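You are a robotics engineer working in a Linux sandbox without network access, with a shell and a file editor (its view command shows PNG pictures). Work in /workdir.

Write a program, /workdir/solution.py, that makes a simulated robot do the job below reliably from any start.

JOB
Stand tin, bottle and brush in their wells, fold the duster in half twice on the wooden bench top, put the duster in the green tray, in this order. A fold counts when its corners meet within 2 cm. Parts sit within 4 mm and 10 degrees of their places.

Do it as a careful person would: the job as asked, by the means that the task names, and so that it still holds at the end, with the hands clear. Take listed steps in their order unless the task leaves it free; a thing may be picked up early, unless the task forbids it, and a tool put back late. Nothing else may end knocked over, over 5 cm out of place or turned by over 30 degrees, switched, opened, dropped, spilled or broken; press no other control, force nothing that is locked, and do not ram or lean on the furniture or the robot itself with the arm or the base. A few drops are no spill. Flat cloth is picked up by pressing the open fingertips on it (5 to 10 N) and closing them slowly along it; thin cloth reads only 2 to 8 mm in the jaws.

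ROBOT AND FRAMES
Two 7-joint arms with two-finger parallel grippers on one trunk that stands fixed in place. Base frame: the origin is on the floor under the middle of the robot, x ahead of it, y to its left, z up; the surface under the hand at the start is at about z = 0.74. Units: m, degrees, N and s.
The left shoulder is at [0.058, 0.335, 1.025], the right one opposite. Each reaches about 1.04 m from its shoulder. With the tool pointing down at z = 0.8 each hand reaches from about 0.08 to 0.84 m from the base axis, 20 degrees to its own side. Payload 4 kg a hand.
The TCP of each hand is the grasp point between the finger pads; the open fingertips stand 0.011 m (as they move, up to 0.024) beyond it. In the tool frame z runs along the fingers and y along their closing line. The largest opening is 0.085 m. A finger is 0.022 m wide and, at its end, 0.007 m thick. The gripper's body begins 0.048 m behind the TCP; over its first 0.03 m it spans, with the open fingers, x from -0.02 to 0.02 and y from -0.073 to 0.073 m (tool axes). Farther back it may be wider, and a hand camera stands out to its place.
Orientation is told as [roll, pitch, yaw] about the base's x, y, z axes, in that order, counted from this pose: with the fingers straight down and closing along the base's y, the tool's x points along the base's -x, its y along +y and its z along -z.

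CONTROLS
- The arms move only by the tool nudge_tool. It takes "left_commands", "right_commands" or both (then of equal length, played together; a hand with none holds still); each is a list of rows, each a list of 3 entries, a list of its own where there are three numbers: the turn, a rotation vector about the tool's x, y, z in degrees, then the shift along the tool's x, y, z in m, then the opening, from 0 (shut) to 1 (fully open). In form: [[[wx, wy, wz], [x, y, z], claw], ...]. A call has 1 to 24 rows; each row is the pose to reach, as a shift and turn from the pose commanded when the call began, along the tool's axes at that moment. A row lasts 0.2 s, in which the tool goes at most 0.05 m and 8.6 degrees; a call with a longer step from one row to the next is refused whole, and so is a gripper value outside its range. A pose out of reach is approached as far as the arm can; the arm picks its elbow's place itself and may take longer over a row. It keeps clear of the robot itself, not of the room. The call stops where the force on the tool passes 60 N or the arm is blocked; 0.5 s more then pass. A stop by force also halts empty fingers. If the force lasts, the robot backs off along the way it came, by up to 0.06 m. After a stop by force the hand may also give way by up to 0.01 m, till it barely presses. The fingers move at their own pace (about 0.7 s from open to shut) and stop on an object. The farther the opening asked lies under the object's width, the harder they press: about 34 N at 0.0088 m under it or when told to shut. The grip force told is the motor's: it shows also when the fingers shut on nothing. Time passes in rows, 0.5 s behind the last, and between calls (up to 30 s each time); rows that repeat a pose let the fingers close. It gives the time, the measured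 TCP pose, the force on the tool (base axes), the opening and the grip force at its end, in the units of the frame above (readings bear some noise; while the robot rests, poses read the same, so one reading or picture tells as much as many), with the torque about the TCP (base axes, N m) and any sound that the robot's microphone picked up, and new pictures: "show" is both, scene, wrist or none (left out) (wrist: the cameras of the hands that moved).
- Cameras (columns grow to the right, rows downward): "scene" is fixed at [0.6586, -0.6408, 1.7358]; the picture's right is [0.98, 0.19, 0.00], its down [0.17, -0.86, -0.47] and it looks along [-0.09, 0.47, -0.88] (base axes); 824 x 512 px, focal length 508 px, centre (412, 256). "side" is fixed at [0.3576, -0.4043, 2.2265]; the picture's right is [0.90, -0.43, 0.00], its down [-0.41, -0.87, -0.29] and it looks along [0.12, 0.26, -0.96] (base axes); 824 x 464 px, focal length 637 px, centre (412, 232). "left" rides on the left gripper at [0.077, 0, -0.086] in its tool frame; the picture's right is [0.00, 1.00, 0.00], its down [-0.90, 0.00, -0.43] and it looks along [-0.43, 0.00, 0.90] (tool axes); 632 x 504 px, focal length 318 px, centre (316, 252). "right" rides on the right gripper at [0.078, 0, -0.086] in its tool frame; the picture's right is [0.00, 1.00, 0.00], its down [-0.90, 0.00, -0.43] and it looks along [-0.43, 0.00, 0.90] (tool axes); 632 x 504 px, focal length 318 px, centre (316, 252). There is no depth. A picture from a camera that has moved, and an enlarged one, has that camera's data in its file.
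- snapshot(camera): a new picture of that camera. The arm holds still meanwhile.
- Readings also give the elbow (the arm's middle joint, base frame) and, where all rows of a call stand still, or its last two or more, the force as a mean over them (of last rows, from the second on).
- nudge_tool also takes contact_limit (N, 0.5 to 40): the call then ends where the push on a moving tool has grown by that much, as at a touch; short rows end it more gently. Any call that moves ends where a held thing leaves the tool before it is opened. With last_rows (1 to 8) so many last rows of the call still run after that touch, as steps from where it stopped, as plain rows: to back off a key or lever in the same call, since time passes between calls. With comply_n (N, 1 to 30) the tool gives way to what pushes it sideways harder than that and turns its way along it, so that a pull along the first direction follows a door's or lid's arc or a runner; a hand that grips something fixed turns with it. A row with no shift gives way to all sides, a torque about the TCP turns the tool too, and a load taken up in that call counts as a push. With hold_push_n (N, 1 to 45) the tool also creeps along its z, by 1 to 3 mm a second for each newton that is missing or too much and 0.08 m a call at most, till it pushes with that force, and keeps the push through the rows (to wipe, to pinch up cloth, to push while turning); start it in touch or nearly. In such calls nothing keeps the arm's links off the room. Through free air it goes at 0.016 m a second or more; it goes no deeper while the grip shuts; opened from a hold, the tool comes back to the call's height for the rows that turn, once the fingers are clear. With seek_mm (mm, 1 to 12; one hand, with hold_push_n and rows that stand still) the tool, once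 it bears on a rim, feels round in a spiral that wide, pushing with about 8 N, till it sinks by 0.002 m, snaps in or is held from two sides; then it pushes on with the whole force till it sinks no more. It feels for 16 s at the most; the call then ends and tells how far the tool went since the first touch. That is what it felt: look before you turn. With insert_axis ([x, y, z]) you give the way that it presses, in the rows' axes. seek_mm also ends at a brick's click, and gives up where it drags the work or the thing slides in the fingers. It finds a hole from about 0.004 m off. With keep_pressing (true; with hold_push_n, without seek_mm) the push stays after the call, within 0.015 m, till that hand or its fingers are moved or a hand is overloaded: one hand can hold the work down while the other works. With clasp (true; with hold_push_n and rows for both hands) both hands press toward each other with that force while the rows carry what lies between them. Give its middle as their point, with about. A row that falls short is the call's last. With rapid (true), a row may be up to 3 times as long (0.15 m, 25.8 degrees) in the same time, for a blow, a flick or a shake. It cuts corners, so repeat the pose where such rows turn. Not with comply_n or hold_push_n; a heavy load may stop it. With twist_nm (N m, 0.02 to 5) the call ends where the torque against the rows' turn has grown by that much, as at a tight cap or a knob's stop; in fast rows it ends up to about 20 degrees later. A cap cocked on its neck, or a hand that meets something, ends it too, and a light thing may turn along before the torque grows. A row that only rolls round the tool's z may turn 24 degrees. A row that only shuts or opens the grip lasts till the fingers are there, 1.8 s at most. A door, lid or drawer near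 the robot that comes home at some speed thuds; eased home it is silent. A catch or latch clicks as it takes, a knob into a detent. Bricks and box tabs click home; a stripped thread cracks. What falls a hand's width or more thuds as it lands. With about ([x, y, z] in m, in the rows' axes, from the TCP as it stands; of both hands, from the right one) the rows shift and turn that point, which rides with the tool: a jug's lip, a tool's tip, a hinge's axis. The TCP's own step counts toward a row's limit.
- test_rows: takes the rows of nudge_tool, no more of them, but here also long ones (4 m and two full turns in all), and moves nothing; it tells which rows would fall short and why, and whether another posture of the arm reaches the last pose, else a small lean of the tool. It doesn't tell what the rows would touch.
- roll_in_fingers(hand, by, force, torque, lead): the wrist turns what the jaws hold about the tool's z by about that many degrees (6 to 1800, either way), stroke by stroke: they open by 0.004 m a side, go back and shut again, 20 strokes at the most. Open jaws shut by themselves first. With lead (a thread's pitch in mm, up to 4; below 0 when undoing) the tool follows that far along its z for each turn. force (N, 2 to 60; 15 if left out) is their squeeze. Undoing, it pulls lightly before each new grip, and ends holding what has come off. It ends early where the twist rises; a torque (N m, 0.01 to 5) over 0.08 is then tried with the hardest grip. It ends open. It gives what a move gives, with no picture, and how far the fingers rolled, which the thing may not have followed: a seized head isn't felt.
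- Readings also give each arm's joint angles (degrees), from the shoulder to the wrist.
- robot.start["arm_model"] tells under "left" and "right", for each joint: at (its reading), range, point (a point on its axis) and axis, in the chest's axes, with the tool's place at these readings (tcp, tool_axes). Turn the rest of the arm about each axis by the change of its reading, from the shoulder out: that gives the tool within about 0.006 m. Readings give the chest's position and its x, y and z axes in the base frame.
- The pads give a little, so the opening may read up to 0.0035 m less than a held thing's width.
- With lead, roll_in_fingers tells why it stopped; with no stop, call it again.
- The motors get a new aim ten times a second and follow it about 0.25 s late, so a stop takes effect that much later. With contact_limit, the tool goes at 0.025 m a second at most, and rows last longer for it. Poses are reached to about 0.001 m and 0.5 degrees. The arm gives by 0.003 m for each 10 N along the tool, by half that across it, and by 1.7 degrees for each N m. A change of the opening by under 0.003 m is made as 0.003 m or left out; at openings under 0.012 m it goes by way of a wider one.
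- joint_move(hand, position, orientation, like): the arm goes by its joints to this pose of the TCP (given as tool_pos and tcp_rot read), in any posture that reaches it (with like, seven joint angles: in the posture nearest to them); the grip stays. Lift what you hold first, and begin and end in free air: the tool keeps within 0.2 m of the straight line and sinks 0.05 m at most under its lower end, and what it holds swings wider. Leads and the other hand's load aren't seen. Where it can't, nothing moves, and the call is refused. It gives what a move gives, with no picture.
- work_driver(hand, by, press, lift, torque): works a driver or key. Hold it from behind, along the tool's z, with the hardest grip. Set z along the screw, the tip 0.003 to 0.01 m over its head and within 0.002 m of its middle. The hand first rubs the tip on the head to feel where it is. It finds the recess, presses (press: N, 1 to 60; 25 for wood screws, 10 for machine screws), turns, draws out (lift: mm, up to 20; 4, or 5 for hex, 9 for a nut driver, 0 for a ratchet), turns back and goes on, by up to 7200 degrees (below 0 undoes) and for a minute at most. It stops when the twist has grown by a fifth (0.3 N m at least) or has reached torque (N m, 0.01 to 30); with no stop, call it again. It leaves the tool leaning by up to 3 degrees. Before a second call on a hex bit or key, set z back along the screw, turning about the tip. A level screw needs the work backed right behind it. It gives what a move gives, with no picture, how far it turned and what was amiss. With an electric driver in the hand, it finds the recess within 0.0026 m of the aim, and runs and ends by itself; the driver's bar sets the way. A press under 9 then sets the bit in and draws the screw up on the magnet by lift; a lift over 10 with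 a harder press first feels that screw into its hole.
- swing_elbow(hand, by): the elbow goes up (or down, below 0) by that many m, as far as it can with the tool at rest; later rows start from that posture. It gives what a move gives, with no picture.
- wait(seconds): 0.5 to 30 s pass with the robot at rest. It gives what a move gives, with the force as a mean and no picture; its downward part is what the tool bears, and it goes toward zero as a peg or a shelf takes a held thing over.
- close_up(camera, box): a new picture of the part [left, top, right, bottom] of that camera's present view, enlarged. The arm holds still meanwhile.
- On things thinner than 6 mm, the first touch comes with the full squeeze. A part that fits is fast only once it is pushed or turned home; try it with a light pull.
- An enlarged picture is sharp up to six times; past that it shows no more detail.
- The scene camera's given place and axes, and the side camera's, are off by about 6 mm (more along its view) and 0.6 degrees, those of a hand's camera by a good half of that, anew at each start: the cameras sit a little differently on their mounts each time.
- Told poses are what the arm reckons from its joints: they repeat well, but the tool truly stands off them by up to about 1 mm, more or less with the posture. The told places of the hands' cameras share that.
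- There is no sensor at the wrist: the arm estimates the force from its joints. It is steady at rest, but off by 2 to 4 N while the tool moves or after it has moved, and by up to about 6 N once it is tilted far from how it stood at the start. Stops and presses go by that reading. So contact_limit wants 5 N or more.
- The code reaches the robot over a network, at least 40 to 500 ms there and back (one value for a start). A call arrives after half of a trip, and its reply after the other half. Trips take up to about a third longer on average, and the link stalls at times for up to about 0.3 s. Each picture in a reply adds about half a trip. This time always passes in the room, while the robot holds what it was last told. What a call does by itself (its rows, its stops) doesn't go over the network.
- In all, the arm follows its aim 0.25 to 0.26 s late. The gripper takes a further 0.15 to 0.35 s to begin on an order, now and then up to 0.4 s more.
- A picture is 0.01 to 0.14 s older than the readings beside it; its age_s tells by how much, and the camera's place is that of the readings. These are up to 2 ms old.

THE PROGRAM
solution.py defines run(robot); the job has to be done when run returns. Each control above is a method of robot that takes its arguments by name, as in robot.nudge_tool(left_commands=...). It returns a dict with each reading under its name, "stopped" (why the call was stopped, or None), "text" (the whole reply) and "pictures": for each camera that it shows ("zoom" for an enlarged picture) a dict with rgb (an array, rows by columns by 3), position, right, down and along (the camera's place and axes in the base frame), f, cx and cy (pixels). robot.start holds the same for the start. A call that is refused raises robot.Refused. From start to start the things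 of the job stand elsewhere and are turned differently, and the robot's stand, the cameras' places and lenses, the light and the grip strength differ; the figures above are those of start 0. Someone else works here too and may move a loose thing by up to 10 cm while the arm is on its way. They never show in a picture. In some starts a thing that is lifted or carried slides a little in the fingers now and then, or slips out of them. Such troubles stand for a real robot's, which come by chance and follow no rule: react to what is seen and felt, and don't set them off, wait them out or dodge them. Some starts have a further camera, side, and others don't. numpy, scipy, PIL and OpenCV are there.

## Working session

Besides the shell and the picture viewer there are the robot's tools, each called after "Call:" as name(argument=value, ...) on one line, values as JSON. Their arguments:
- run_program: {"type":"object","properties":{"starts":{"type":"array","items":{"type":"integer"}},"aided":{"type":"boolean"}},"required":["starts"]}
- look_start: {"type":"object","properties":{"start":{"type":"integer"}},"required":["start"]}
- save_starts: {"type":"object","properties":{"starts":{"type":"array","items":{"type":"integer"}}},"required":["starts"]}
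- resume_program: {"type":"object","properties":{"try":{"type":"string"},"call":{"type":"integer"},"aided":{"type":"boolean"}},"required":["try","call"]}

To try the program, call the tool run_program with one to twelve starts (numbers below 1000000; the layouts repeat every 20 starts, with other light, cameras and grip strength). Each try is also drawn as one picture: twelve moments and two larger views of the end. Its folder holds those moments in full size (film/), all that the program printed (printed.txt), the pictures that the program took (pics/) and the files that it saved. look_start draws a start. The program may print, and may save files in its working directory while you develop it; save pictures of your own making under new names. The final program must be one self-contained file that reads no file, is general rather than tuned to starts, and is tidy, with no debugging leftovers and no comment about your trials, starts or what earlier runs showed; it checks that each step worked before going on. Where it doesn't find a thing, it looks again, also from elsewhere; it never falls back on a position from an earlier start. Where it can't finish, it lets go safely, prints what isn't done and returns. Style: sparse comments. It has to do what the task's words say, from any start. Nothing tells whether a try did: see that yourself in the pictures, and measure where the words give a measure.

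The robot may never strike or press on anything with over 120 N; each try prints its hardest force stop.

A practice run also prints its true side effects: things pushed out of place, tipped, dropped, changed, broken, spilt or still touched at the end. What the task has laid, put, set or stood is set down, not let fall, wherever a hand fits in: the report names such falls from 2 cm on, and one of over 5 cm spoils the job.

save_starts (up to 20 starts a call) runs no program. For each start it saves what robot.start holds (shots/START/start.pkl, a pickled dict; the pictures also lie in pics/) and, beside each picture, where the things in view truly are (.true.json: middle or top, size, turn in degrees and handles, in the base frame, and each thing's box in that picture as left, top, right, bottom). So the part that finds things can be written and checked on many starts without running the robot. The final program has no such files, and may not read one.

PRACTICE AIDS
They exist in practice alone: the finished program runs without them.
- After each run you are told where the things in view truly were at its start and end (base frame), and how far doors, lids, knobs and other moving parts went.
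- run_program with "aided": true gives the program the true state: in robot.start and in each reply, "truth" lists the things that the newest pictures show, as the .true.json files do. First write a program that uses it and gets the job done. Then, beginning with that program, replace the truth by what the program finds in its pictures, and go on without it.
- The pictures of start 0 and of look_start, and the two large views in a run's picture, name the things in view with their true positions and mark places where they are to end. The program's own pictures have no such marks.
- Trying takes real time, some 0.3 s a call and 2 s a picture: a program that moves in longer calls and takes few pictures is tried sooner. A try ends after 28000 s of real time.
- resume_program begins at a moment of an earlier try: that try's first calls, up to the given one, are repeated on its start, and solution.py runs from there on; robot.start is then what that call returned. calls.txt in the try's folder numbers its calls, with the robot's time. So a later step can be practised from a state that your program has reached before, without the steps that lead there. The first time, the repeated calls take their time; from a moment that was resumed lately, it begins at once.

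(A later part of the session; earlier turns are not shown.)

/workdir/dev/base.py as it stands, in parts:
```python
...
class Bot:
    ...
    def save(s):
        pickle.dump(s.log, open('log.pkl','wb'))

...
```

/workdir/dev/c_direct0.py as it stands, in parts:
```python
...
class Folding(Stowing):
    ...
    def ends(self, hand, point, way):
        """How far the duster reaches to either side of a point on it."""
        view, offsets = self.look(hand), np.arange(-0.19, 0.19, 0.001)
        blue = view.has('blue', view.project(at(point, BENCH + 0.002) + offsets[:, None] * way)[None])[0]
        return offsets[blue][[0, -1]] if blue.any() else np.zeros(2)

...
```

View /tmp/ends.png

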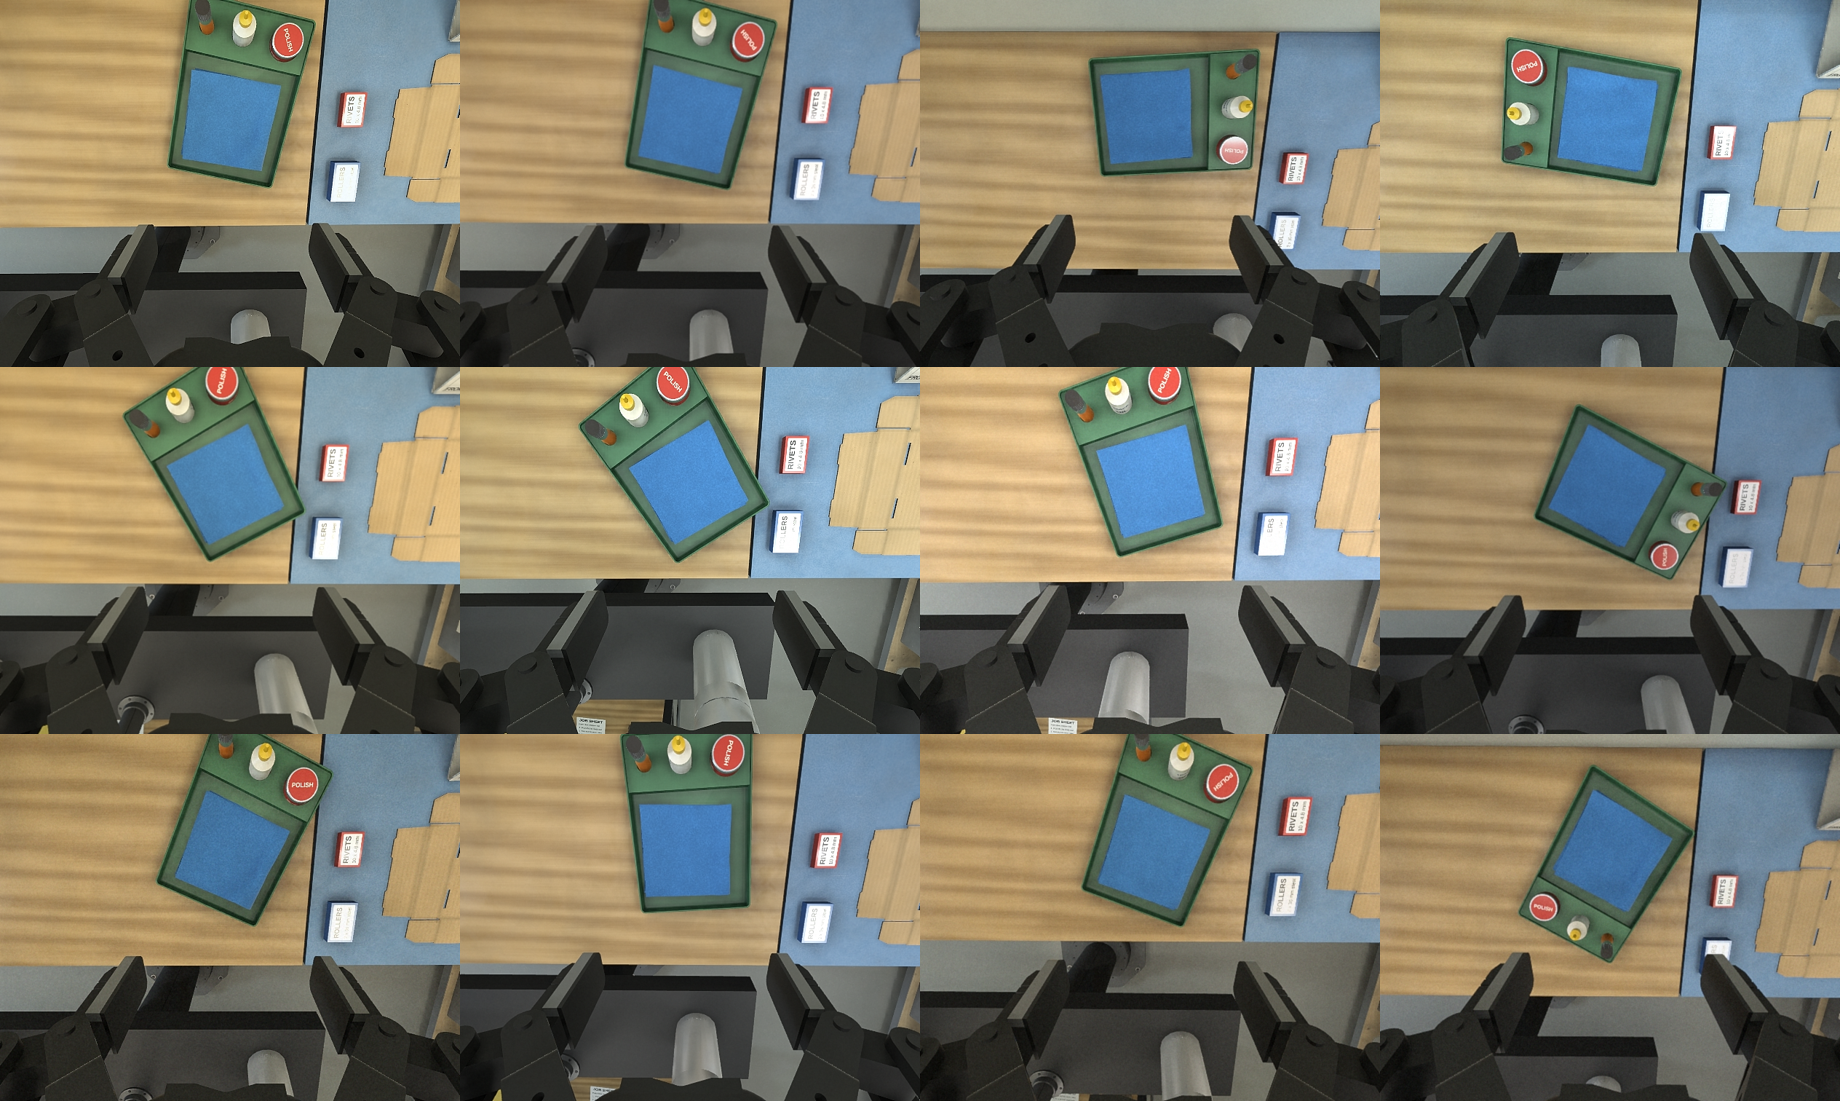

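Call:
run_program(starts=[654,660,661,662,672,673,675,676,679,694,697,698], aided=false)

```text
start 654: the program ran to its end; ended at 272 s after 138 calls; force stops 0; side effects: none; picture: runs/080_start654/film.png
truly, at the start (base frame, m): green tray middle [0.497, -0.319, 0.752], turned 3.0 degrees; polish tin middle [0.57, 0.221, 0.758], turned 159.0 degrees; oil bottle middle [0.461, 0.241, 0.789], turned 170.0 degrees; track brush middle [0.637, 0.117, 0.783], turned 143.0 degrees; duster middle [0.42, 0.019, 0.742], its own corners [[0.246, 0.16, 0.741], [0.278, -0.152, 0.741], [0.594, -0.118, 0.742], [0.56, 0.178, 0.741]], 98% lying open; wooden bench top top [0.462, -0.075, 0.74], turned 90.0 degrees; green tray top [0.457, -0.321, 0.744], turned 3.0 degrees; guide block middle [0.515, 0.405, 0.751], turned -90.0 degrees; guide block middle [0.445, 0.405, 0.751], turned -90.0 degrees; sash stile middle [0.515, 0.48, 0.8], turned -180.0 degrees; rivet carton middle [0.46, -0.56, 0.748], turned 0.0 degrees; sash roller middle [0.42, 0.49, 0.758], turned -90.0 degrees; sash stile middle [0.515, 0.565, 0.8], turned -180.0 degrees; roller carton middle [0.325, -0.56, 0.75], turned 0.0 degrees
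truly, at the end (base frame, m): green tray middle [0.497, -0.319, 0.752], turned 3.0 degrees; polish tin middle [0.603, -0.374, 0.762], turned 178.0 degrees; oil bottle middle [0.598, -0.302, 0.793], turned 167.0 degrees; track brush middle [0.595, -0.242, 0.787], turned 54.0 degrees; duster middle [0.456, -0.317, 0.747], its own corners [[0.376, -0.244, 0.75], [0.375, -0.25, 0.745], [0.378, -0.243, 0.746], [0.382, -0.242, 0.748]], 26% lying open; wooden bench top top [0.462, -0.075, 0.74], turned 90.0 degrees; green tray top [0.457, -0.321, 0.744], turned 3.0 degrees; sash roller middle [0.42, 0.49, 0.758], turned -90.0 degrees; sash stile middle [0.515, 0.48, 0.8], turned -180.0 degrees; guide block middle [0.445, 0.405, 0.751], turned -90.0 degrees; guide block middle [0.515, 0.405, 0.751], turned -90.0 degrees; rivet carton middle [0.46, -0.56, 0.748], turned 0.0 degrees; roller carton middle [0.325, -0.56, 0.75], turned 0.0 degrees
truly, parts that move: brown card box inner wall turns from 90 (shut) to 0 (open) degrees: -0 at the start, -0 to -0 on the way, -0 at the end; brown card box wall top turns from 90 (shut) to 0 (open) degrees: -0 at the start, -0 to -0 on the way, -0 at the end; brown card box right front ear turns from 90 (shut) to 0 (open) degrees: -0 at the start, -0 to -0 on the way, -0 at the end; brown card box front wall turns from 90 (shut) to 0 (open) degrees: -0 at the start, -0 to -0 on the way, -0 at the end; brown card box left front ear turns from 90 (shut) to 0 (open) degrees: -0 at the start, -0 to -0 on the way, -0 at the end; brown card box right side turns from 90 (shut) to 0 (open) degrees: 0 at the start, 0 to 0 on the way, 0 at the end

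start 660: the program ran to its end; ended at 228 s after 136 calls; force stops 0; side effects: none; picture: runs/080_start660/film.png
truly, at the start (base frame, m): green tray middle [0.648, -0.282, 0.752], turned 2.0 degrees; polish tin middle [0.59, 0.267, 0.758], turned 67.0 degrees; oil bottle middle [0.762, 0.12, 0.789], turned -82.0 degrees; track brush middle [0.734, 0.186, 0.783], turned 8.0 degrees; duster middle [0.59, 0.01, 0.742], its own corners [[0.415, 0.149, 0.741], [0.448, -0.161, 0.741], [0.765, -0.126, 0.742], [0.73, 0.169, 0.741]], 98% lying open; wooden bench top top [0.611, -0.075, 0.74], turned 90.0 degrees; green tray top [0.608, -0.284, 0.744], turned 2.0 degrees; guide block middle [0.595, 0.405, 0.751], turned -90.0 degrees; guide block middle [0.665, 0.405, 0.751], turned -90.0 degrees; sash stile middle [0.665, 0.48, 0.8], turned -180.0 degrees; sash roller middle [0.57, 0.49, 0.758], turned -90.0 degrees
truly, at the end (base frame, m): green tray middle [0.648, -0.281, 0.752], turned 2.0 degrees; polish tin middle [0.751, -0.339, 0.762], turned 68.0 degrees; oil bottle middle [0.749, -0.266, 0.793], turned -80.0 degrees; track brush middle [0.746, -0.207, 0.787], turned -79.0 degrees; duster middle [0.604, -0.278, 0.747], its own corners [[0.525, -0.204, 0.75], [0.527, -0.208, 0.745], [0.529, -0.201, 0.746], [0.533, -0.201, 0.749]], 26% lying open; wooden bench top top [0.611, -0.075, 0.74], turned 90.0 degrees; green tray top [0.608, -0.283, 0.744], turned 2.0 degrees; dust seal middle [0.49, 0.575, 0.752], turned -90.0 degrees; sash roller middle [0.57, 0.575, 0.758], turned -90.0 degrees; sash roller middle [0.57, 0.49, 0.758], turned -90.0 degrees; roller rail middle [0.455, 0.775, 0.762], turned -90.0 degrees; guide block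 middle [0.595, 0.405, 0.751], turned -90.0 degrees; sash stile middle [0.665, 0.565, 0.8], turned -180.0 degrees; sash stile middle [0.665, 0.48, 0.8], turned -180.0 degrees; guide block middle [0.665, 0.405, 0.751], turned -90.0 degrees; rivet carton middle [0.61, -0.56, 0.748], turned 0.0 degrees
truly, parts that move: brown card box inner wall turns from 90 (shut) to 0 (open) degrees: -0 at the start, -0 to -0 on the way, -0 at the end; brown card box left front ear turns from 90 (shut) to 0 (open) degrees: -0 at the start, -0 to -0 on the way, -0 at the end; brown card box wall top turns from 90 (shut) to 0 (open) degrees: -0 at the start, -0 to -0 on the way, -0 at the end; brown card box right front ear turns from 90 (shut) to 0 (open) degrees: -0 at the start, -0 to -0 on the way, -0 at the end; brown card box front wall turns from 90 (shut) to 0 (open) degrees: -0 at the start, -0 to -0 on the way, -0 at the end; brown card box right side turns from 90 (shut) to 0 (open) degrees: 0 at the start, 0 to 0 on the way, 0 at the end

start 661: the program ran to its end; ended at 591 s after 256 calls; force stops 0; side effects: none; picture: runs/080_start661/film.png
truly, at the start (base frame, m): green tray middle [0.468, -0.291, 0.752], turned -12.0 degrees; polish tin middle [0.59, 0.321, 0.758], turned 74.0 degrees; oil bottle middle [0.46, 0.262, 0.789], turned 43.0 degrees; track brush middle [0.657, 0.092, 0.783], turned 143.0 degrees; duster middle [0.44, 0.06, 0.742], its own corners [[0.265, 0.199, 0.741], [0.298, -0.111, 0.741], [0.615, -0.076, 0.742], [0.579, 0.22, 0.741]], 98% lying open; wooden bench top top [0.462, -0.025, 0.74], turned 90.0 degrees; green tray top [0.429, -0.283, 0.744], turned -12.0 degrees; rivet carton middle [0.46, -0.51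, 0.748], turned 0.0 degrees; roller carton middle [0.325, -0.51, 0.75], turned 0.0 degrees; guide block middle [0.445, 0.455, 0.751], turned -90.0 degrees; guide block middle [0.515, 0.455, 0.751], turned -90.0 degrees
truly, at the end (base frame, m): green tray middle [0.468, -0.292, 0.752], turned -12.0 degrees; polish tin middle [0.556, -0.373, 0.762], turned 78.0 degrees; oil bottle middle [0.57, -0.302, 0.793], turned 42.0 degrees; track brush middle [0.581, -0.244, 0.787], turned 69.0 degrees; duster middle [0.428, -0.279, 0.748], its own corners [[0.361, -0.194, 0.75], [0.371, -0.196, 0.745], [0.381, -0.181, 0.746], [0.384, -0.181, 0.749]], 28% lying open; wooden bench top top [0.462, -0.025, 0.74], turned 90.0 degrees; green tray top [0.429, -0.284, 0.744], turned -12.0 degrees; rivet carton middle [0.46, -0.51, 0.748], turned 0.0 degrees; roller carton middle [0.325, -0.51, 0.75], turned 0.0 degrees; dust seal middle [0.34, 0.625, 0.752], turned -90.0 degrees; sash roller middle [0.42, 0.54, 0.758], turned -90.0 degrees; sash roller middle [0.42, 0.625, 0.758], turned -90.0 degrees; sash stile middle [0.515, 0.53, 0.8], turned -180.0 degrees; sash stile middle [0.515, 0.615, 0.8], turned -180.0 degrees; guide block middle [0.445, 0.455, 0.751], turned -90.0 degrees; brown card box inner wall middle [0.415, -0.621, 0.741], turned to -0.0 degrees (shut 90.0, open 0.0)
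truly, parts that move: brown card box inner wall turns from 90 (shut) to 0 (open) degrees: -0 at the start, -0 to -0 on the way, -0 at the end; brown card box wall top turns from 90 (shut) to 0 (open) degrees: -0 at the start, -0 to -0 on the way, -0 at the end; brown card box right front ear turns from 90 (shut) to 0 (open) degrees: -0 at the start, -0 to -0 on the way, -0 at the end; brown card box front wall turns from 90 (shut) to 0 (open) degrees: -0 at the start, -0 to -0 on the way, -0 at the end; brown card box left front ear turns from 90 (shut) to 0 (open) degrees: -0 at the start, -0 to -0 on the way, -0 at the end; brown card box right side turns from 90 (shut) to 0 (open) degrees: 0 at the start, 0 to 0 on the way, 0 at the end
Stopped: the duster could not be gripped. Not done: put the duster in the tray

start 662: the program ran to its end; ended at 282 s after 144 calls; force stops 0; side effects: none; picture: runs/080_start662/film.png
truly, at the start (base frame, m): green tray middle [0.455, -0.293, 0.752], turned 175.0 degrees; polish tin middle [0.625, 0.127, 0.758], turned 172.0 degrees; oil bottle middle [0.592, 0.285, 0.789], turned 160.0 degrees; track brush middle [0.447, 0.225, 0.783], turned -116.0 degrees; duster middle [0.44, 0.01, 0.742], its own corners [[0.265, 0.149, 0.741], [0.298, -0.161, 0.741], [0.615, -0.126, 0.742], [0.58, 0.169, 0.741]], 98% lying open; wooden bench top top [0.461, -0.075, 0.74], turned 90.0 degrees; green tray top [0.495, -0.297, 0.744], turned 175.0 degrees; guide block middle [0.515, 0.405, 0.751], turned -90.0 degrees; guide block middle [0.445, 0.405, 0.751], turned -90.0 degrees; sash stile middle [0.515, 0.48, 0.8], turned -180.0 degrees; sash roller middle [0.42, 0.49, 0.758], turned -90.0 degrees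; sash stile middle [0.515, 0.565, 0.8], turned -180.0 degrees; rivet carton middle [0.46, -0.56, 0.748], turned 0.0 degrees
truly, at the end (base frame, m): green tray middle [0.455, -0.295, 0.752], turned 174.0 degrees; polish tin middle [0.361, -0.223, 0.762], turned -139.0 degrees; oil bottle middle [0.354, -0.294, 0.793], turned -172.0 degrees; track brush middle [0.347, -0.354, 0.787], turned -116.0 degrees; duster middle [0.49, -0.299, 0.748], its own corners [[0.422, -0.215, 0.746], [0.416, -0.225, 0.745], [0.449, -0.221, 0.749], [0.426, -0.215, 0.746]], 26% lying open; wooden bench top top [0.461, -0.075, 0.74], turned 90.0 degrees; green tray top [0.495, -0.299, 0.744], turned 174.0 degrees; dust seal middle [0.34, 0.575, 0.752], turned -90.0 degrees; sash roller middle [0.42, 0.575, 0.758], turned -90.0 degrees; sash roller middle [0.42, 0.49, 0.758], turned -90.0 degrees; sash stile middle [0.515, 0.565, 0.8], turned -180.0 degrees; sash stile middle [0.515, 0.48, 0.8], turned -180.0 degrees; guide block middle [0.445, 0.405, 0.751], turned -90.0 degrees; roller rail middle [0.305, 0.775, 0.762], turned -90.0 degrees; guide block middle [0.515, 0.405, 0.751], turned -90.0 degrees; rivet carton middle [0.46, -0.56, 0.748], turned 0.0 degrees
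truly, parts that move: brown card box inner wall turns from 90 (shut) to 0 (open) degrees: -0 at the start, -0 to -0 on the way, -0 at the end; brown card box front wall turns from 90 (shut) to 0 (open) degrees: -0 at the start, -0 to -0 on the way, -0 at the end; brown card box left front ear turns from 90 (shut) to 0 (open) degrees: -0 at the start, -0 to -0 on the way, -0 at the end; brown card box left side turns from 90 (shut) to 0 (open) degrees: 0 at the start, 0 to 0 on the way, 0 at the end

start 672: the program ran to its end; ended at 268 s after 146 calls; force stops 0; side effects: none; picture: runs/080_start672/film.png
truly, at the start (base frame, m): green tray middle [0.578, -0.259, 0.752], turned -11.0 degrees; polish tin middle [0.668, 0.288, 0.758], turned -98.0 degrees; oil bottle middle [0.441, 0.335, 0.789], turned 40.0 degrees; track brush middle [0.632, 0.363, 0.783], turned 88.0 degrees; duster middle [0.549, 0.067, 0.742], its own corners [[0.375, 0.207, 0.741], [0.407, -0.104, 0.741], [0.724, -0.07, 0.742], [0.689, 0.227, 0.741]], 98% lying open; wooden bench top top [0.562, -0.025, 0.74], turned 90.0 degrees; green tray top [0.539, -0.251, 0.744], turned -11.0 degrees; guide block middle [0.545, 0.455, 0.751], turned -90.0 degrees; guide block middle [0.615, 0.455, 0.751], turned -90.0 degrees; sash stile middle [0.615, 0.53, 0.8], turned -180.0 degrees; sash roller middle [0.52, 0.54, 0.758], turned -90.0 degrees; sash stile middle [0.615, 0.615, 0.8], turned -180.0 degrees; sash roller middle [0.52, 0.625, 0.758], turned -90.0 degrees; dust seal middle [0.44, 0.625, 0.752], turned -90.0 degrees; rivet carton middle [0.56, -0.51, 0.748], turned 0.0 degrees; roller carton middle [0.425, -0.51, 0.75], turned 0.0 degrees
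truly, at the end (base frame, m): green tray middle [0.576, -0.262, 0.752], turned -11.0 degrees; polish tin middle [0.664, -0.342, 0.762], turned -91.0 degrees; oil bottle middle [0.679, -0.271, 0.793], turned 42.0 degrees; track brush middle [0.689, -0.212, 0.787], turned -19.0 degrees; duster middle [0.54, -0.25, 0.748], its own corners [[0.478, -0.161, 0.75], [0.482, -0.161, 0.745], [0.484, -0.158, 0.746], [0.488, -0.159, 0.749]], 27% lying open; wooden bench top top [0.562, -0.025, 0.74], turned 90.0 degrees; green tray top [0.537, -0.254, 0.744], turned -11.0 degrees; dust seal middle [0.44, 0.625, 0.752], turned -90.0 degrees; sash roller middle [0.52, 0.54, 0.758], turned -90.0 degrees; sash roller middle [0.52, 0.625, 0.758], turned -90.0 degrees; guide block middle [0.545, 0.455, 0.751], turned -90.0 degrees; sash stile middle [0.615, 0.53, 0.8], turned -180.0 degrees; sash stile middle [0.615, 0.615, 0.8], turned -180.0 degrees; guide block middle [0.615, 0.455, 0.751], turned -90.0 degrees; roller carton middle [0.425, -0.51, 0.75], turned 0.0 degrees; rivet carton middle [0.56, -0.51, 0.748], turned 0.0 degrees
truly, parts that move: brown card box inner wall turns from 90 (shut) to 0 (open) degrees: -0 at the start, -0 to -0 on the way, -0 at the end; brown card box left front ear turns from 90 (shut) to 0 (open) degrees: -0 at the start, -0 to -0 on the way, -0 at the end; brown card box wall top turns from 90 (shut) to 0 (open) degrees: -0 at the start, -0 to -0 on the way, -0 at the end; brown card box right front ear turns from 90 (shut) to 0 (open) degrees: -0 at the start, -0 to -0 on the way, -0 at the end; brown card box front wall turns from 90 (shut) to 0 (open) degrees: -0 at the start, -0 to -0 on the way, -0 at the end; brown card box right side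 turns from 90 (shut) to 0 (open) degrees: 0 at the start, 0 to 0 on the way, 0 at the end

start 673: the program ran to its end; ended at 249 s after 139 calls; force stops 0; side effects: none; picture: runs/080_start673/film.png
truly, at the start (base frame, m): green tray middle [0.567, -0.299, 0.752], turned 78.0 degrees; polish tin middle [0.674, 0.293, 0.758], turned 12.0 degrees; oil bottle middle [0.547, 0.247, 0.79], turned -115.0 degrees; track brush middle [0.611, 0.325, 0.783], turned -131.0 degrees; duster middle [0.528, 0.086, 0.742], its own corners [[0.355, 0.224, 0.741], [0.388, -0.082, 0.741], [0.701, -0.05, 0.742], [0.669, 0.242, 0.741]], 96% lying open; wooden bench top top [0.561, -0.025, 0.74], turned 90.0 degrees; green tray top [0.559, -0.339, 0.744], turned 78.0 degrees; guide block middle [0.545, 0.455, 0.751], turned -90.0 degrees; guide block middle [0.615, 0.455, 0.751], turned -90.0 degrees; sash stile middle [0.615, 0.53, 0.8], turned -180.0 degrees; rivet carton middle [0.56, -0.51, 0.748], turned 0.0 degrees; roller carton middle [0.425, -0.51, 0.75], turned 0.0 degrees; sash roller middle [0.52, 0.54, 0.758], turned -90.0 degrees
truly, at the end (base frame, m): green tray middle [0.567, -0.3, 0.752], turned 78.0 degrees; polish tin middle [0.649, -0.213, 0.762], turned -88.0 degrees; oil bottle middle [0.577, -0.198, 0.793], turned -130.0 degrees; track brush middle [0.518, -0.186, 0.787], turned -130.0 degrees; duster middle [0.558, -0.34, 0.748], its own corners [[0.465, -0.397, 0.75], [0.47, -0.396, 0.745], [0.466, -0.393, 0.746], [0.465, -0.39, 0.749]], 26% lying open; wooden bench top top [0.561, -0.025, 0.74], turned 90.0 degrees; green tray top [0.559, -0.339, 0.744], turned 78.0 degrees; dust seal middle [0.44, 0.625, 0.752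], turned -90.0 degrees; sash roller middle [0.52, 0.54, 0.758], turned -90.0 degrees; sash roller middle [0.52, 0.625, 0.758], turned -90.0 degrees; guide block middle [0.545, 0.455, 0.751], turned -90.0 degrees; sash stile middle [0.615, 0.53, 0.8], turned -180.0 degrees; sash stile middle [0.615, 0.615, 0.8], turned -180.0 degrees; roller rail middle [0.405, 0.825, 0.762], turned -90.0 degrees; rivet carton middle [0.56, -0.51, 0.748], turned 0.0 degrees; roller carton middle [0.425, -0.51, 0.75], turned 0.0 degrees
truly, parts that move: brown card box right front ear turns from 90 (shut) to 0 (open) degrees: -0 at the start, -0 to -0 on the way, -0 at the end; brown card box inner wall turns from 90 (shut) to 0 (open) degrees: -0 at the start, -0 to -0 on the way, -0 at the end; brown card box wall top turns from 90 (shut) to 0 (open) degrees: -0 at the start, -0 to -0 on the way, -0 at the end; brown card box front wall turns from 90 (shut) to 0 (open) degrees: -0 at the start, -0 to -0 on the way, -0 at the end; brown card box right side turns from 90 (shut) to 0 (open) degrees: 0 at the start, 0 to 0 on the way, 0 at the end; brown card box left front ear turns from 90 (shut) to 0 (open) degrees: -0 at the start, -0 to -0 on the way, -0 at the end

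start 675: the program ran to its end; ended at 247 s after 161 calls; force stops 0; side effects: none; picture: runs/080_start675/film.png
truly, at the start (base frame, m): green tray middle [0.416, -0.207, 0.752], turned 16.0 degrees; polish tin middle [0.652, 0.248, 0.758], turned -96.0 degrees; oil bottle middle [0.379, 0.352, 0.789], turned 154.0 degrees; track brush middle [0.467, 0.287, 0.783], turned -165.0 degrees; duster middle [0.416, 0.105, 0.742], its own corners [[0.233, 0.234, 0.741], [0.285, -0.075, 0.741], [0.599, -0.02, 0.742], [0.545, 0.273, 0.741]], 98% lying open; wooden bench top top [0.461, 0.025, 0.74], turned 90.0 degrees; green tray top [0.377, -0.218, 0.744], turned 16.0 degrees; guide block middle [0.445, 0.505, 0.751], turned -90.0 degrees; guide block middle [0.515, 0.505, 0.751], turned -90.0 degrees; sash stile middle [0.515, 0.58, 0.8], turned -180.0 degrees; rivet carton middle [0.46, -0.46, 0.748], turned 0.0 degrees; sash roller middle [0.42, 0.59, 0.758], turned -90.0 degrees
truly, at the end (base frame, m): green tray middle [0.417, -0.207, 0.752], turned 16.0 degrees; polish tin middle [0.532, -0.238, 0.762], turned -106.0 degrees; oil bottle middle [0.512, -0.169, 0.793], turned 154.0 degrees; track brush middle [0.495, -0.112, 0.787], turned -124.0 degrees; duster middle [0.375, -0.215, 0.747], its own corners [[0.281, -0.162, 0.75], [0.285, -0.163, 0.745], [0.285, -0.156, 0.747], [0.288, -0.156, 0.749]], 27% lying open; wooden bench top top [0.461, 0.025, 0.74], turned 90.0 degrees; green tray top [0.378, -0.218, 0.744], turned 16.0 degrees; sash roller middle [0.42, 0.59, 0.758], turned -90.0 degrees; sash stile middle [0.515, 0.58, 0.8], turned -180.0 degrees; guide block middle [0.445, 0.505, 0.751], turned -90.0 degrees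; dust seal middle [0.34, 0.675, 0.752], turned -90.0 degrees; sash roller middle [0.42, 0.675, 0.758], turned -90.0 degrees; sash stile middle [0.515, 0.665, 0.8], turned -180.0 degrees; guide block middle [0.515, 0.505, 0.751], turned -90.0 degrees; roller rail middle [0.305, 0.875, 0.762], turned -90.0 degrees; roller carton middle [0.325, -0.46, 0.75], turned 0.0 degrees
truly, parts that move: brown card box right front ear turns from 90 (shut) to 0 (open) degrees: -0 at the start, -0 to -0 on the way, -0 at the end; brown card box inner wall turns from 90 (shut) to 0 (open) degrees: -0 at the start, -0 to -0 on the way, -0 at the end; brown card box wall top turns from 90 (shut) to 0 (open) degrees: -0 at the start, -0 to -0 on the way, -0 at the end; brown card box front wall turns from 90 (shut) to 0 (open) degrees: -0 at the start, -0 to -0 on the way, -0 at the end; brown card box right side turns from 90 (shut) to 0 (open) degrees: 0 at the start, 0 to 0 on the way, 0 at the end; brown card box left front ear turns from 90 (shut) to 0 (open) degrees: -0 at the start, -0 to -0 on the way, -0 at the end

start 676: the program ran to its end; ended at 243 s after 133 calls; force stops 0; side effects: none; picture: runs/080_start676/film.png
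truly, at the start (base frame, m): green tray middle [0.56, -0.395, 0.752], turned -7.0 degrees; polish tin middle [0.482, 0.17, 0.758], turned 33.0 degrees; oil bottle middle [0.736, -0.04, 0.789], turned -109.0 degrees; track brush middle [0.69, 0.156, 0.783], turned -106.0 degrees; duster middle [0.515, -0.06, 0.742], its own corners [[0.331, 0.067, 0.741], [0.386, -0.241, 0.741], [0.699, -0.183, 0.742], [0.643, 0.11, 0.741]], 98% lying open; wooden bench top top [0.562, -0.125, 0.74], turned 90.0 degrees; green tray top [0.521, -0.39, 0.744], turned -7.0 degrees; roller carton middle [0.425, -0.61, 0.75], turned 0.0 degrees; rivet carton middle [0.56, -0.61, 0.748], turned 0.0 degrees; guide block middle [0.545, 0.355, 0.751], turned -90.0 degrees; guide block middle [0.615, 0.355, 0.751], turned -90.0 degrees; sash stile middle [0.615, 0.43, 0.8], turned -180.0 degrees
truly, at the end (base frame, m): green tray middle [0.56, -0.392, 0.752], turned -6.0 degrees; polish tin middle [0.654, -0.465, 0.762], turned 31.0 degrees; oil bottle middle [0.663, -0.393, 0.793], turned -107.0 degrees; track brush middle [0.669, -0.334, 0.787], turned 166.0 degrees; duster middle [0.517, -0.382, 0.747], its own corners [[0.444, -0.303, 0.75], [0.446, -0.304, 0.745], [0.45, -0.297, 0.746], [0.455, -0.297, 0.749]], 27% lying open; wooden bench top top [0.562, -0.125, 0.74], turned 90.0 degrees; green tray top [0.52, -0.388, 0.744], turned -6.0 degrees; dust seal middle [0.44, 0.525, 0.752], turned -90.0 degrees; roller rail middle [0.405, 0.725, 0.762], turned -90.0 degrees; sash roller middle [0.52, 0.525, 0.758], turned -90.0 degrees; sash roller middle [0.52, 0.44, 0.758], turned -90.0 degrees; sash stile middle [0.615, 0.515, 0.8], turned -180.0 degrees; sash stile middle [0.615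, 0.43, 0.8], turned -180.0 degrees; guide block middle [0.545, 0.355, 0.751], turned -90.0 degrees; roller carton middle [0.425, -0.61, 0.75], turned 0.0 degrees; rivet carton middle [0.56, -0.61, 0.748], turned 0.0 degrees
truly, parts that move: brown card box inner wall turns from 90 (shut) to 0 (open) degrees: -0 at the start, -0 to -0 on the way, -0 at the end; brown card box left front ear turns from 90 (shut) to 0 (open) degrees: -0 at the start, -0 to -0 on the way, -0 at the end; brown card box front wall turns from 90 (shut) to 0 (open) degrees: -0 at the start, -0 to -0 on the way, -0 at the end; brown card box wall top turns from 90 (shut) to 0 (open) degrees: -0 at the start, -0 to -0 on the way, -0 at the end

start 679: the program ran to its end; ended at 241 s after 147 calls; force stops 0; side effects: none; picture: runs/080_start679/film.png
truly, at the start (base frame, m): green tray middle [0.517, -0.289, 0.752], turned 8.0 degrees; polish tin middle [0.737, 0.274, 0.758], turned -163.0 degrees; oil bottle middle [0.587, 0.302, 0.789], turned 70.0 degrees; track brush middle [0.746, 0.182, 0.783], turned 177.0 degrees; duster middle [0.524, 0.049, 0.742], its own corners [[0.355, 0.195, 0.741], [0.376, -0.117, 0.741], [0.694, -0.093, 0.742], [0.669, 0.204, 0.741]], 98% lying open; wooden bench top top [0.562, -0.025, 0.74], turned 90.0 degrees; green tray top [0.478, -0.295, 0.744], turned 8.0 degrees; guide block middle [0.545, 0.455, 0.751], turned -90.0 degrees; guide block middle [0.615, 0.455, 0.751], turned -90.0 degrees; sash stile middle [0.615, 0.53, 0.8], turned -180.0 degrees; sash roller middle [0.52, 0.54, 0.758], turned -90.0 degrees; rivet carton middle [0.56, -0.51, 0.748], turned 0.0 degrees; roller carton middle [0.425, -0.51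, 0.75], turned 0.0 degrees
truly, at the end (base frame, m): green tray middle [0.519, -0.289, 0.752], turned 9.0 degrees; polish tin middle [0.63, -0.335, 0.762], turned 160.0 degrees; oil bottle middle [0.619, -0.264, 0.793], turned 70.0 degrees; track brush middle [0.609, -0.205, 0.787], turned 103.0 degrees; duster middle [0.479, -0.287, 0.747], its own corners [[0.392, -0.221, 0.75], [0.396, -0.224, 0.745], [0.399, -0.217, 0.746], [0.401, -0.216, 0.749]], 27% lying open; wooden bench top top [0.562, -0.025, 0.74], turned 90.0 degrees; green tray top [0.479, -0.295, 0.744], turned 9.0 degrees; dust seal middle [0.44, 0.625, 0.752], turned -90.0 degrees; sash roller middle [0.52, 0.54, 0.758], turned -90.0 degrees; sash roller middle [0.52, 0.625, 0.758], turned -90.0 degrees; guide block middle [0.545, 0.455, 0.751], turned -90.0 degrees; sash stile middle [0.615, 0.53, 0.8], turned -180.0 degrees; sash stile middle [0.615, 0.615, 0.8], turned -180.0 degrees; roller rail middle [0.405, 0.825, 0.762], turned -90.0 degrees; guide block middle [0.615, 0.455, 0.751], turned -90.0 degrees; roller carton middle [0.425, -0.51, 0.75], turned 0.0 degrees
truly, parts that move: brown card box right front ear turns from 90 (shut) to 0 (open) degrees: -0 at the start, -0 to -0 on the way, -0 at the end; brown card box inner wall turns from 90 (shut) to 0 (open) degrees: -0 at the start, -0 to -0 on the way, -0 at the end; brown card box wall top turns from 90 (shut) to 0 (open) degrees: -0 at the start, -0 to -0 on the way, -0 at the end; brown card box front wall turns from 90 (shut) to 0 (open) degrees: -0 at the start, -0 to -0 on the way, -0 at the end; brown card box right side turns from 90 (shut) to 0 (open) degrees: 0 at the start, 0 to 0 on the way, 0 at the end; brown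 card box left front ear turns from 90 (shut) to 0 (open) degrees: -0 at the start, -0 to -0 on the way, -0 at the end

start 694: the program ran to its end; ended at 275 s after 144 calls; force stops 0; side effects: none; picture: runs/080_start694/film.png
truly, at the start (base frame, m): green tray middle [0.497, -0.319, 0.752], turned 3.0 degrees; polish tin middle [0.57, 0.221, 0.758], turned 159.0 degrees; oil bottle middle [0.461, 0.241, 0.789], turned 170.0 degrees; track brush middle [0.637, 0.117, 0.783], turned 143.0 degrees; duster middle [0.42, 0.019, 0.742], its own corners [[0.246, 0.16, 0.741], [0.278, -0.152, 0.741], [0.594, -0.118, 0.742], [0.56, 0.178, 0.741]], 98% lying open; wooden bench top top [0.462, -0.075, 0.74], turned 90.0 degrees; green tray top [0.457, -0.321, 0.744], turned 3.0 degrees; guide block middle [0.515, 0.405, 0.751], turned -90.0 degrees; guide block middle [0.445, 0.405, 0.751], turned -90.0 degrees; sash stile middle [0.515, 0.48, 0.8], turned -180.0 degrees; rivet carton middle [0.46, -0.56, 0.748], turned 0.0 degrees; sash roller middle [0.42, 0.49, 0.758], turned -90.0 degrees; roller carton middle [0.325, -0.56, 0.75], turned 0.0 degrees; sash stile middle [0.515, 0.565, 0.8], turned -180.0 degrees
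truly, at the end (base frame, m): green tray middle [0.497, -0.319, 0.752], turned 3.0 degrees; polish tin middle [0.602, -0.374, 0.762], turned 172.0 degrees; oil bottle middle [0.597, -0.303, 0.793], turned 169.0 degrees; track brush middle [0.594, -0.244, 0.787], turned 94.0 degrees; duster middle [0.457, -0.314, 0.747], its own corners [[0.374, -0.243, 0.75], [0.377, -0.247, 0.745], [0.38, -0.24, 0.746], [0.382, -0.24, 0.749]], 27% lying open; wooden bench top top [0.462, -0.075, 0.74], turned 90.0 degrees; green tray top [0.457, -0.321, 0.744], turned 3.0 degrees; dust seal middle [0.34, 0.575, 0.752], turned -90.0 degrees; sash roller middle [0.42, 0.575, 0.758], turned -90.0 degrees; sash roller middle [0.42, 0.49, 0.758], turned -90.0 degrees; sash stile middle [0.515, 0.565, 0.8], turned -180.0 degrees; sash stile middle [0.515, 0.48, 0.8], turned -180.0 degrees; guide block middle [0.445, 0.405, 0.751], turned -90.0 degrees; roller rail middle [0.305, 0.775, 0.762], turned -90.0 degrees; guide block middle [0.515, 0.405, 0.751], turned -90.0 degrees; rivet carton middle [0.46, -0.56, 0.748], turned 0.0 degrees

start 697: the program ran to its end; ended at 234 s after 144 calls; force stops 0; side effects: none; picture: runs/080_start697/film.png
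truly, at the start (base frame, m): green tray middle [0.533, -0.279, 0.752], turned -21.0 degrees; polish tin middle [0.544, 0.279, 0.758], turned 126.0 degrees; oil bottle middle [0.742, 0.243, 0.789], turned -64.0 degrees; track brush middle [0.638, 0.269, 0.783], turned 138.0 degrees; duster middle [0.54, 0.06, 0.742], its own corners [[0.365, 0.199, 0.741], [0.398, -0.111, 0.741], [0.715, -0.076, 0.742], [0.68, 0.219, 0.741]], 98% lying open; wooden bench top top [0.561, -0.025, 0.74], turned 90.0 degrees; green tray top [0.496, -0.265, 0.744], turned -21.0 degrees; guide block middle [0.545, 0.455, 0.751], turned -90.0 degrees; guide block middle [0.615, 0.455, 0.751], turned -90.0 degrees; sash stile middle [0.615, 0.53, 0.8], turned -180.0 degrees; sash roller middle [0.52, 0.54, 0.758], turned -90.0 degrees
truly, at the end (base frame, m): green tray middle [0.531, -0.278, 0.752], turned -21.0 degrees; polish tin middle [0.604, -0.372, 0.762], turned 131.0 degrees; oil bottle middle [0.63, -0.305, 0.793], turned -61.0 degrees; track brush middle [0.651, -0.249, 0.787], turned 20.0 degrees; duster middle [0.494, -0.258, 0.747], its own corners [[0.447, -0.16, 0.75], [0.45, -0.162, 0.745], [0.452, -0.159, 0.747], [0.456, -0.161, 0.749]], 27% lying open; wooden bench top top [0.561, -0.025, 0.74], turned 90.0 degrees; green tray top [0.494, -0.264, 0.744], turned -21.0 degrees; dust seal middle [0.44, 0.625, 0.752], turned -90.0 degrees; sash roller middle [0.52, 0.54, 0.758], turned -90.0 degrees; sash roller middle [0.52, 0.625, 0.758], turned -90.0 degrees; guide block middle [0.545, 0.455, 0.751], turned -90.0 degrees; sash stile middle [0.615, 0.53, 0.8], turned -180.0 degrees; sash stile middle [0.615, 0.615, 0.8], turned -180.0 degrees; guide block middle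 [0.615, 0.455, 0.751], turned -90.0 degrees; roller carton middle [0.425, -0.51, 0.75], turned 0.0 degrees; rivet carton middle [0.56, -0.51, 0.748], turned 0.0 degrees
truly, parts that move: brown card box inner wall turns from 90 (shut) to 0 (open) degrees: -0 at the start, -0 to -0 on the way, -0 at the end; brown card box left front ear turns from 90 (shut) to 0 (open) degrees: -0 at the start, -0 to -0 on the way, -0 at the end

start 698: the program ran to its end; ended at 263 s after 133 calls; force stops 0; side effects: none; picture: runs/080_start698/film.png
truly, at the start (base frame, m): green tray middle [0.589, -0.331, 0.752], turned 150.0 degrees; polish tin middle [0.755, 0.189, 0.758], turned -116.0 degrees; oil bottle middle [0.536, 0.246, 0.789], turned -117.0 degrees; track brush middle [0.731, 0.028, 0.783], turned -98.0 degrees; duster middle [0.54, 0.01, 0.742], its own corners [[0.365, 0.149, 0.741], [0.398, -0.161, 0.741], [0.715, -0.126, 0.742], [0.679, 0.17, 0.741]], 98% lying open; wooden bench top top [0.562, -0.075, 0.74], turned 90.0 degrees; green tray top [0.624, -0.351, 0.744], turned 150.0 degrees; guide block middle [0.545, 0.405, 0.751], turned -90.0 degrees; roller carton middle [0.425, -0.56, 0.75], turned 0.0 degrees; rivet carton middle [0.56, -0.56, 0.748], turned 0.0 degrees; guide block middle [0.615, 0.405, 0.751], turned -90.0 degrees
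truly, at the end (base frame, m): green tray middle [0.591, -0.336, 0.752], turned 151.0 degrees; polish tin middle [0.531, -0.233, 0.762], turned -147.0 degrees; oil bottle middle [0.497, -0.295, 0.793], turned -115.0 degrees; track brush middle [0.467, -0.348, 0.787], turned -69.0 degrees; duster middle [0.625, -0.352, 0.748], its own corners [[0.589, -0.249, 0.75], [0.596, -0.251, 0.745], [0.599, -0.248, 0.746], [0.602, -0.25, 0.749]], 27% lying open; wooden bench top top [0.562, -0.075, 0.74], turned 90.0 degrees; green tray top [0.626, -0.355, 0.744], turned 151.0 degrees; dust seal middle [0.44, 0.575, 0.752], turned -90.0 degrees; sash roller middle [0.52, 0.575, 0.758], turned -90.0 degrees; sash roller middle [0.52, 0.49, 0.758], turned -90.0 degrees; sash stile middle [0.615, 0.565, 0.8], turned -180.0 degrees; sash stile middle [0.615, 0.48, 0.8], turned -180.0 degrees; guide block middle [0.545, 0.405, 0.751], turned -90.0 degrees; rivet carton middle [0.56, -0.56, 0.748], turned 0.0 degrees; guide block middle [0.615, 0.405, 0.751], turned -90.0 degrees; roller carton middle [0.425, -0.56, 0.75], turned 0.0 degrees
truly, parts that move: brown card box inner wall turns from 90 (shut) to 0 (open) degrees: -0 at the start, -0 to -0 on the way, -0 at the end; brown card box wall top turns from 90 (shut) to 0 (open) degrees: -0 at the start, -0 to -0 on the way, -0 at the end; brown card box right front ear turns from 90 (shut) to 0 (open) degrees: -0 at the start, -0 to -0 on the way, -0 at the end; brown card box front wall turns from 90 (shut) to 0 (open) degrees: -0 at the start, -0 to -0 on the way, -0 at the end; brown card box right side turns from 90 (shut) to 0 (open) degrees: 0 at the start, 0 to 0 on the way, 0 at the end; brown card box left front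 ear turns from 90 (shut) to 0 (open) degrees: -0 at the start, -0 to -0 on the way, -0 at the end
```

```bash
cd /workdir && cmp solution.py v/cand_d.py && echo same; cat > v/chk080.py <<'E'
import numpy as np, itertools
D={654:((.497,-.319),3,(.603,-.374),(.598,-.302),(.595,-.242),(.456,-.317),[[0.376,-0.244,0.75],[0.375,-0.25,0.745],[0.378,-0.243,0.746],[0.382,-0.242,0.748]]),
660:((.648,-.281),2,(.751,-.339),(.749,-.266),(.746,-.207),(.604,-.278),[[0.525,-0.204,0.75],[0.527,-0.208,0.745],[0.529,-0.201,0.746],[0.533,-0.201,0.749]]),
661:((.468,-.292),-12,(.556,-.373),(.57,-.302),(.581,-.244),(.428,-.279),[[0.361,-0.194,0.75],[0.371,-0.196,0.745],[0.381,-0.181,0.746],[0.384,-0.181,0.749]]),
662:((.455,-.295),174,(.361,-.223),(.354,-.294),(.347,-.354),(.49,-.299),[[0.422,-0.215,0.746],[0.416,-0.225,0.745],[0.449,-0.221,0.749],[0.426,-0.215,0.746]]),
672:((.576,-.262),-11,(.664,-.342),(.679,-.271),(.689,-.212),(.54,-.25),[[0.478,-0.161,0.75],[0.482,-0.161,0.745],[0.484,-0.158,0.746],[0.488,-0.159,0.749]]),
673:((.567,-.3),78,(.649,-.213),(.577,-.198),(.518,-.186),(.558,-.34),[[0.465,-0.397,0.75],[0.47,-0.396,0.745],[0.466,-0.393,0.746],[0.465,-0.39,0.749]]),
675:((.417,-.207),16,(.532,-.238),(.512,-.169),(.495,-.112),(.375,-.215),[[0.281,-0.162,0.75],[0.285,-0.163,0.745],[0.285,-0.156,0.747],[0.288,-0.156,0.749]]),
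676:((.56,-.392),-6,(.654,-.465),(.663,-.393),(.669,-.334),(.517,-.382),[[0.444,-0.303,0.75],[0.446,-0.304,0.745],[0.45,-0.297,0.746],[0.455,-0.297,0.749]]),
679:((.519,-.289),9,(.63,-.335),(.619,-.264),(.609,-.205),(.479,-.287),[[0.392,-0.221,0.75],[0.396,-0.224,0.745],[0.399,-0.217,0.746],[0.401,-0.216,0.749]]),
694:((.497,-.319),3,(.602,-.374),(.597,-.303),(.594,-.244),(.457,-.314),[[0.374,-0.243,0.75],[0.377,-0.247,0.745],[0.38,-0.24,0.746],[0.382,-0.24,0.749]]),
697:((.531,-.278),-21,(.604,-.372),(.63,-.305),(.651,-.249),(.494,-.258),[[0.447,-0.16,0.75],[0.45,-0.162,0.745],[0.452,-0.159,0.747],[0.456,-0.161,0.749]]),
698:((.591,-.336),151,(.531,-.233),(.497,-.295),(.467,-.348),(.625,-.352),[[0.589,-0.249,0.75],[0.596,-0.251,0.745],[0.599,-0.248,0.746],[0.602,-0.25,0.749]])}
E
tail -5 v/chk066.py >> v/chk080.py; python3 v/chk080.py; grep -c joint_move runs/080_start66[012]/calls.txt
python3 - <<'E'
from PIL import Image
import glob
im=Image.new('RGB',(6*300,5*239))
fs=sorted(glob.glob('runs/080_start661/pics/*.png'))[-36:][::2]+sorted(glob.glob('runs/080_start662/pics/*.png'))[-12:]
for i,f in enumerate(fs):
    im.paste(Image.open(f).convert('RGB').resize((300,239)),((i%6)*300,(i//6)*239))
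im.save('/tmp/ends.png')
E
```

```text
same
654 wells mm [1.7 1.5 1.6] corner gap 11.0 duster off [-1.  4.]
660 wells mm [1.  1.3 1.4] corner gap 10.0 duster off [-4.  5.]
661 wells mm [1.3 1.2 1.4] corner gap 26.4 duster off [-2.  4.]
662 wells mm [0.9 1.5 0.7] corner gap 33.5 duster off [5. 0.]
672 wells mm [0.3 1.1 0.7] corner gap 10.2 duster off [2. 5.]
673 wells mm [0.4 1.2 1.5] corner gap 8.8 duster off [-1.  0.]
675 wells mm [0.3 0.2 0.8] corner gap 9.3 duster off [-3.  4.]
676 wells mm [1.3 0.8 1.2] corner gap 12.6 duster off [-4.  5.]
679 wells mm [1.1 1.4 1.3] corner gap 10.3 duster off [1. 8.]
694 wells mm [1.4 1.3 1.2] corner gap 9.5 duster off [0. 7.]
697 wells mm [0.2 0.2 0.3] corner gap 9.1 duster off [-2.  5.]
698 wells mm [1.  0.5 0.8] corner gap 13.1 duster off [ 3. -2.]
runs/080_start660/calls.txt:1
runs/080_start661/calls.txt:9
runs/080_start662/calls.txt:2
```

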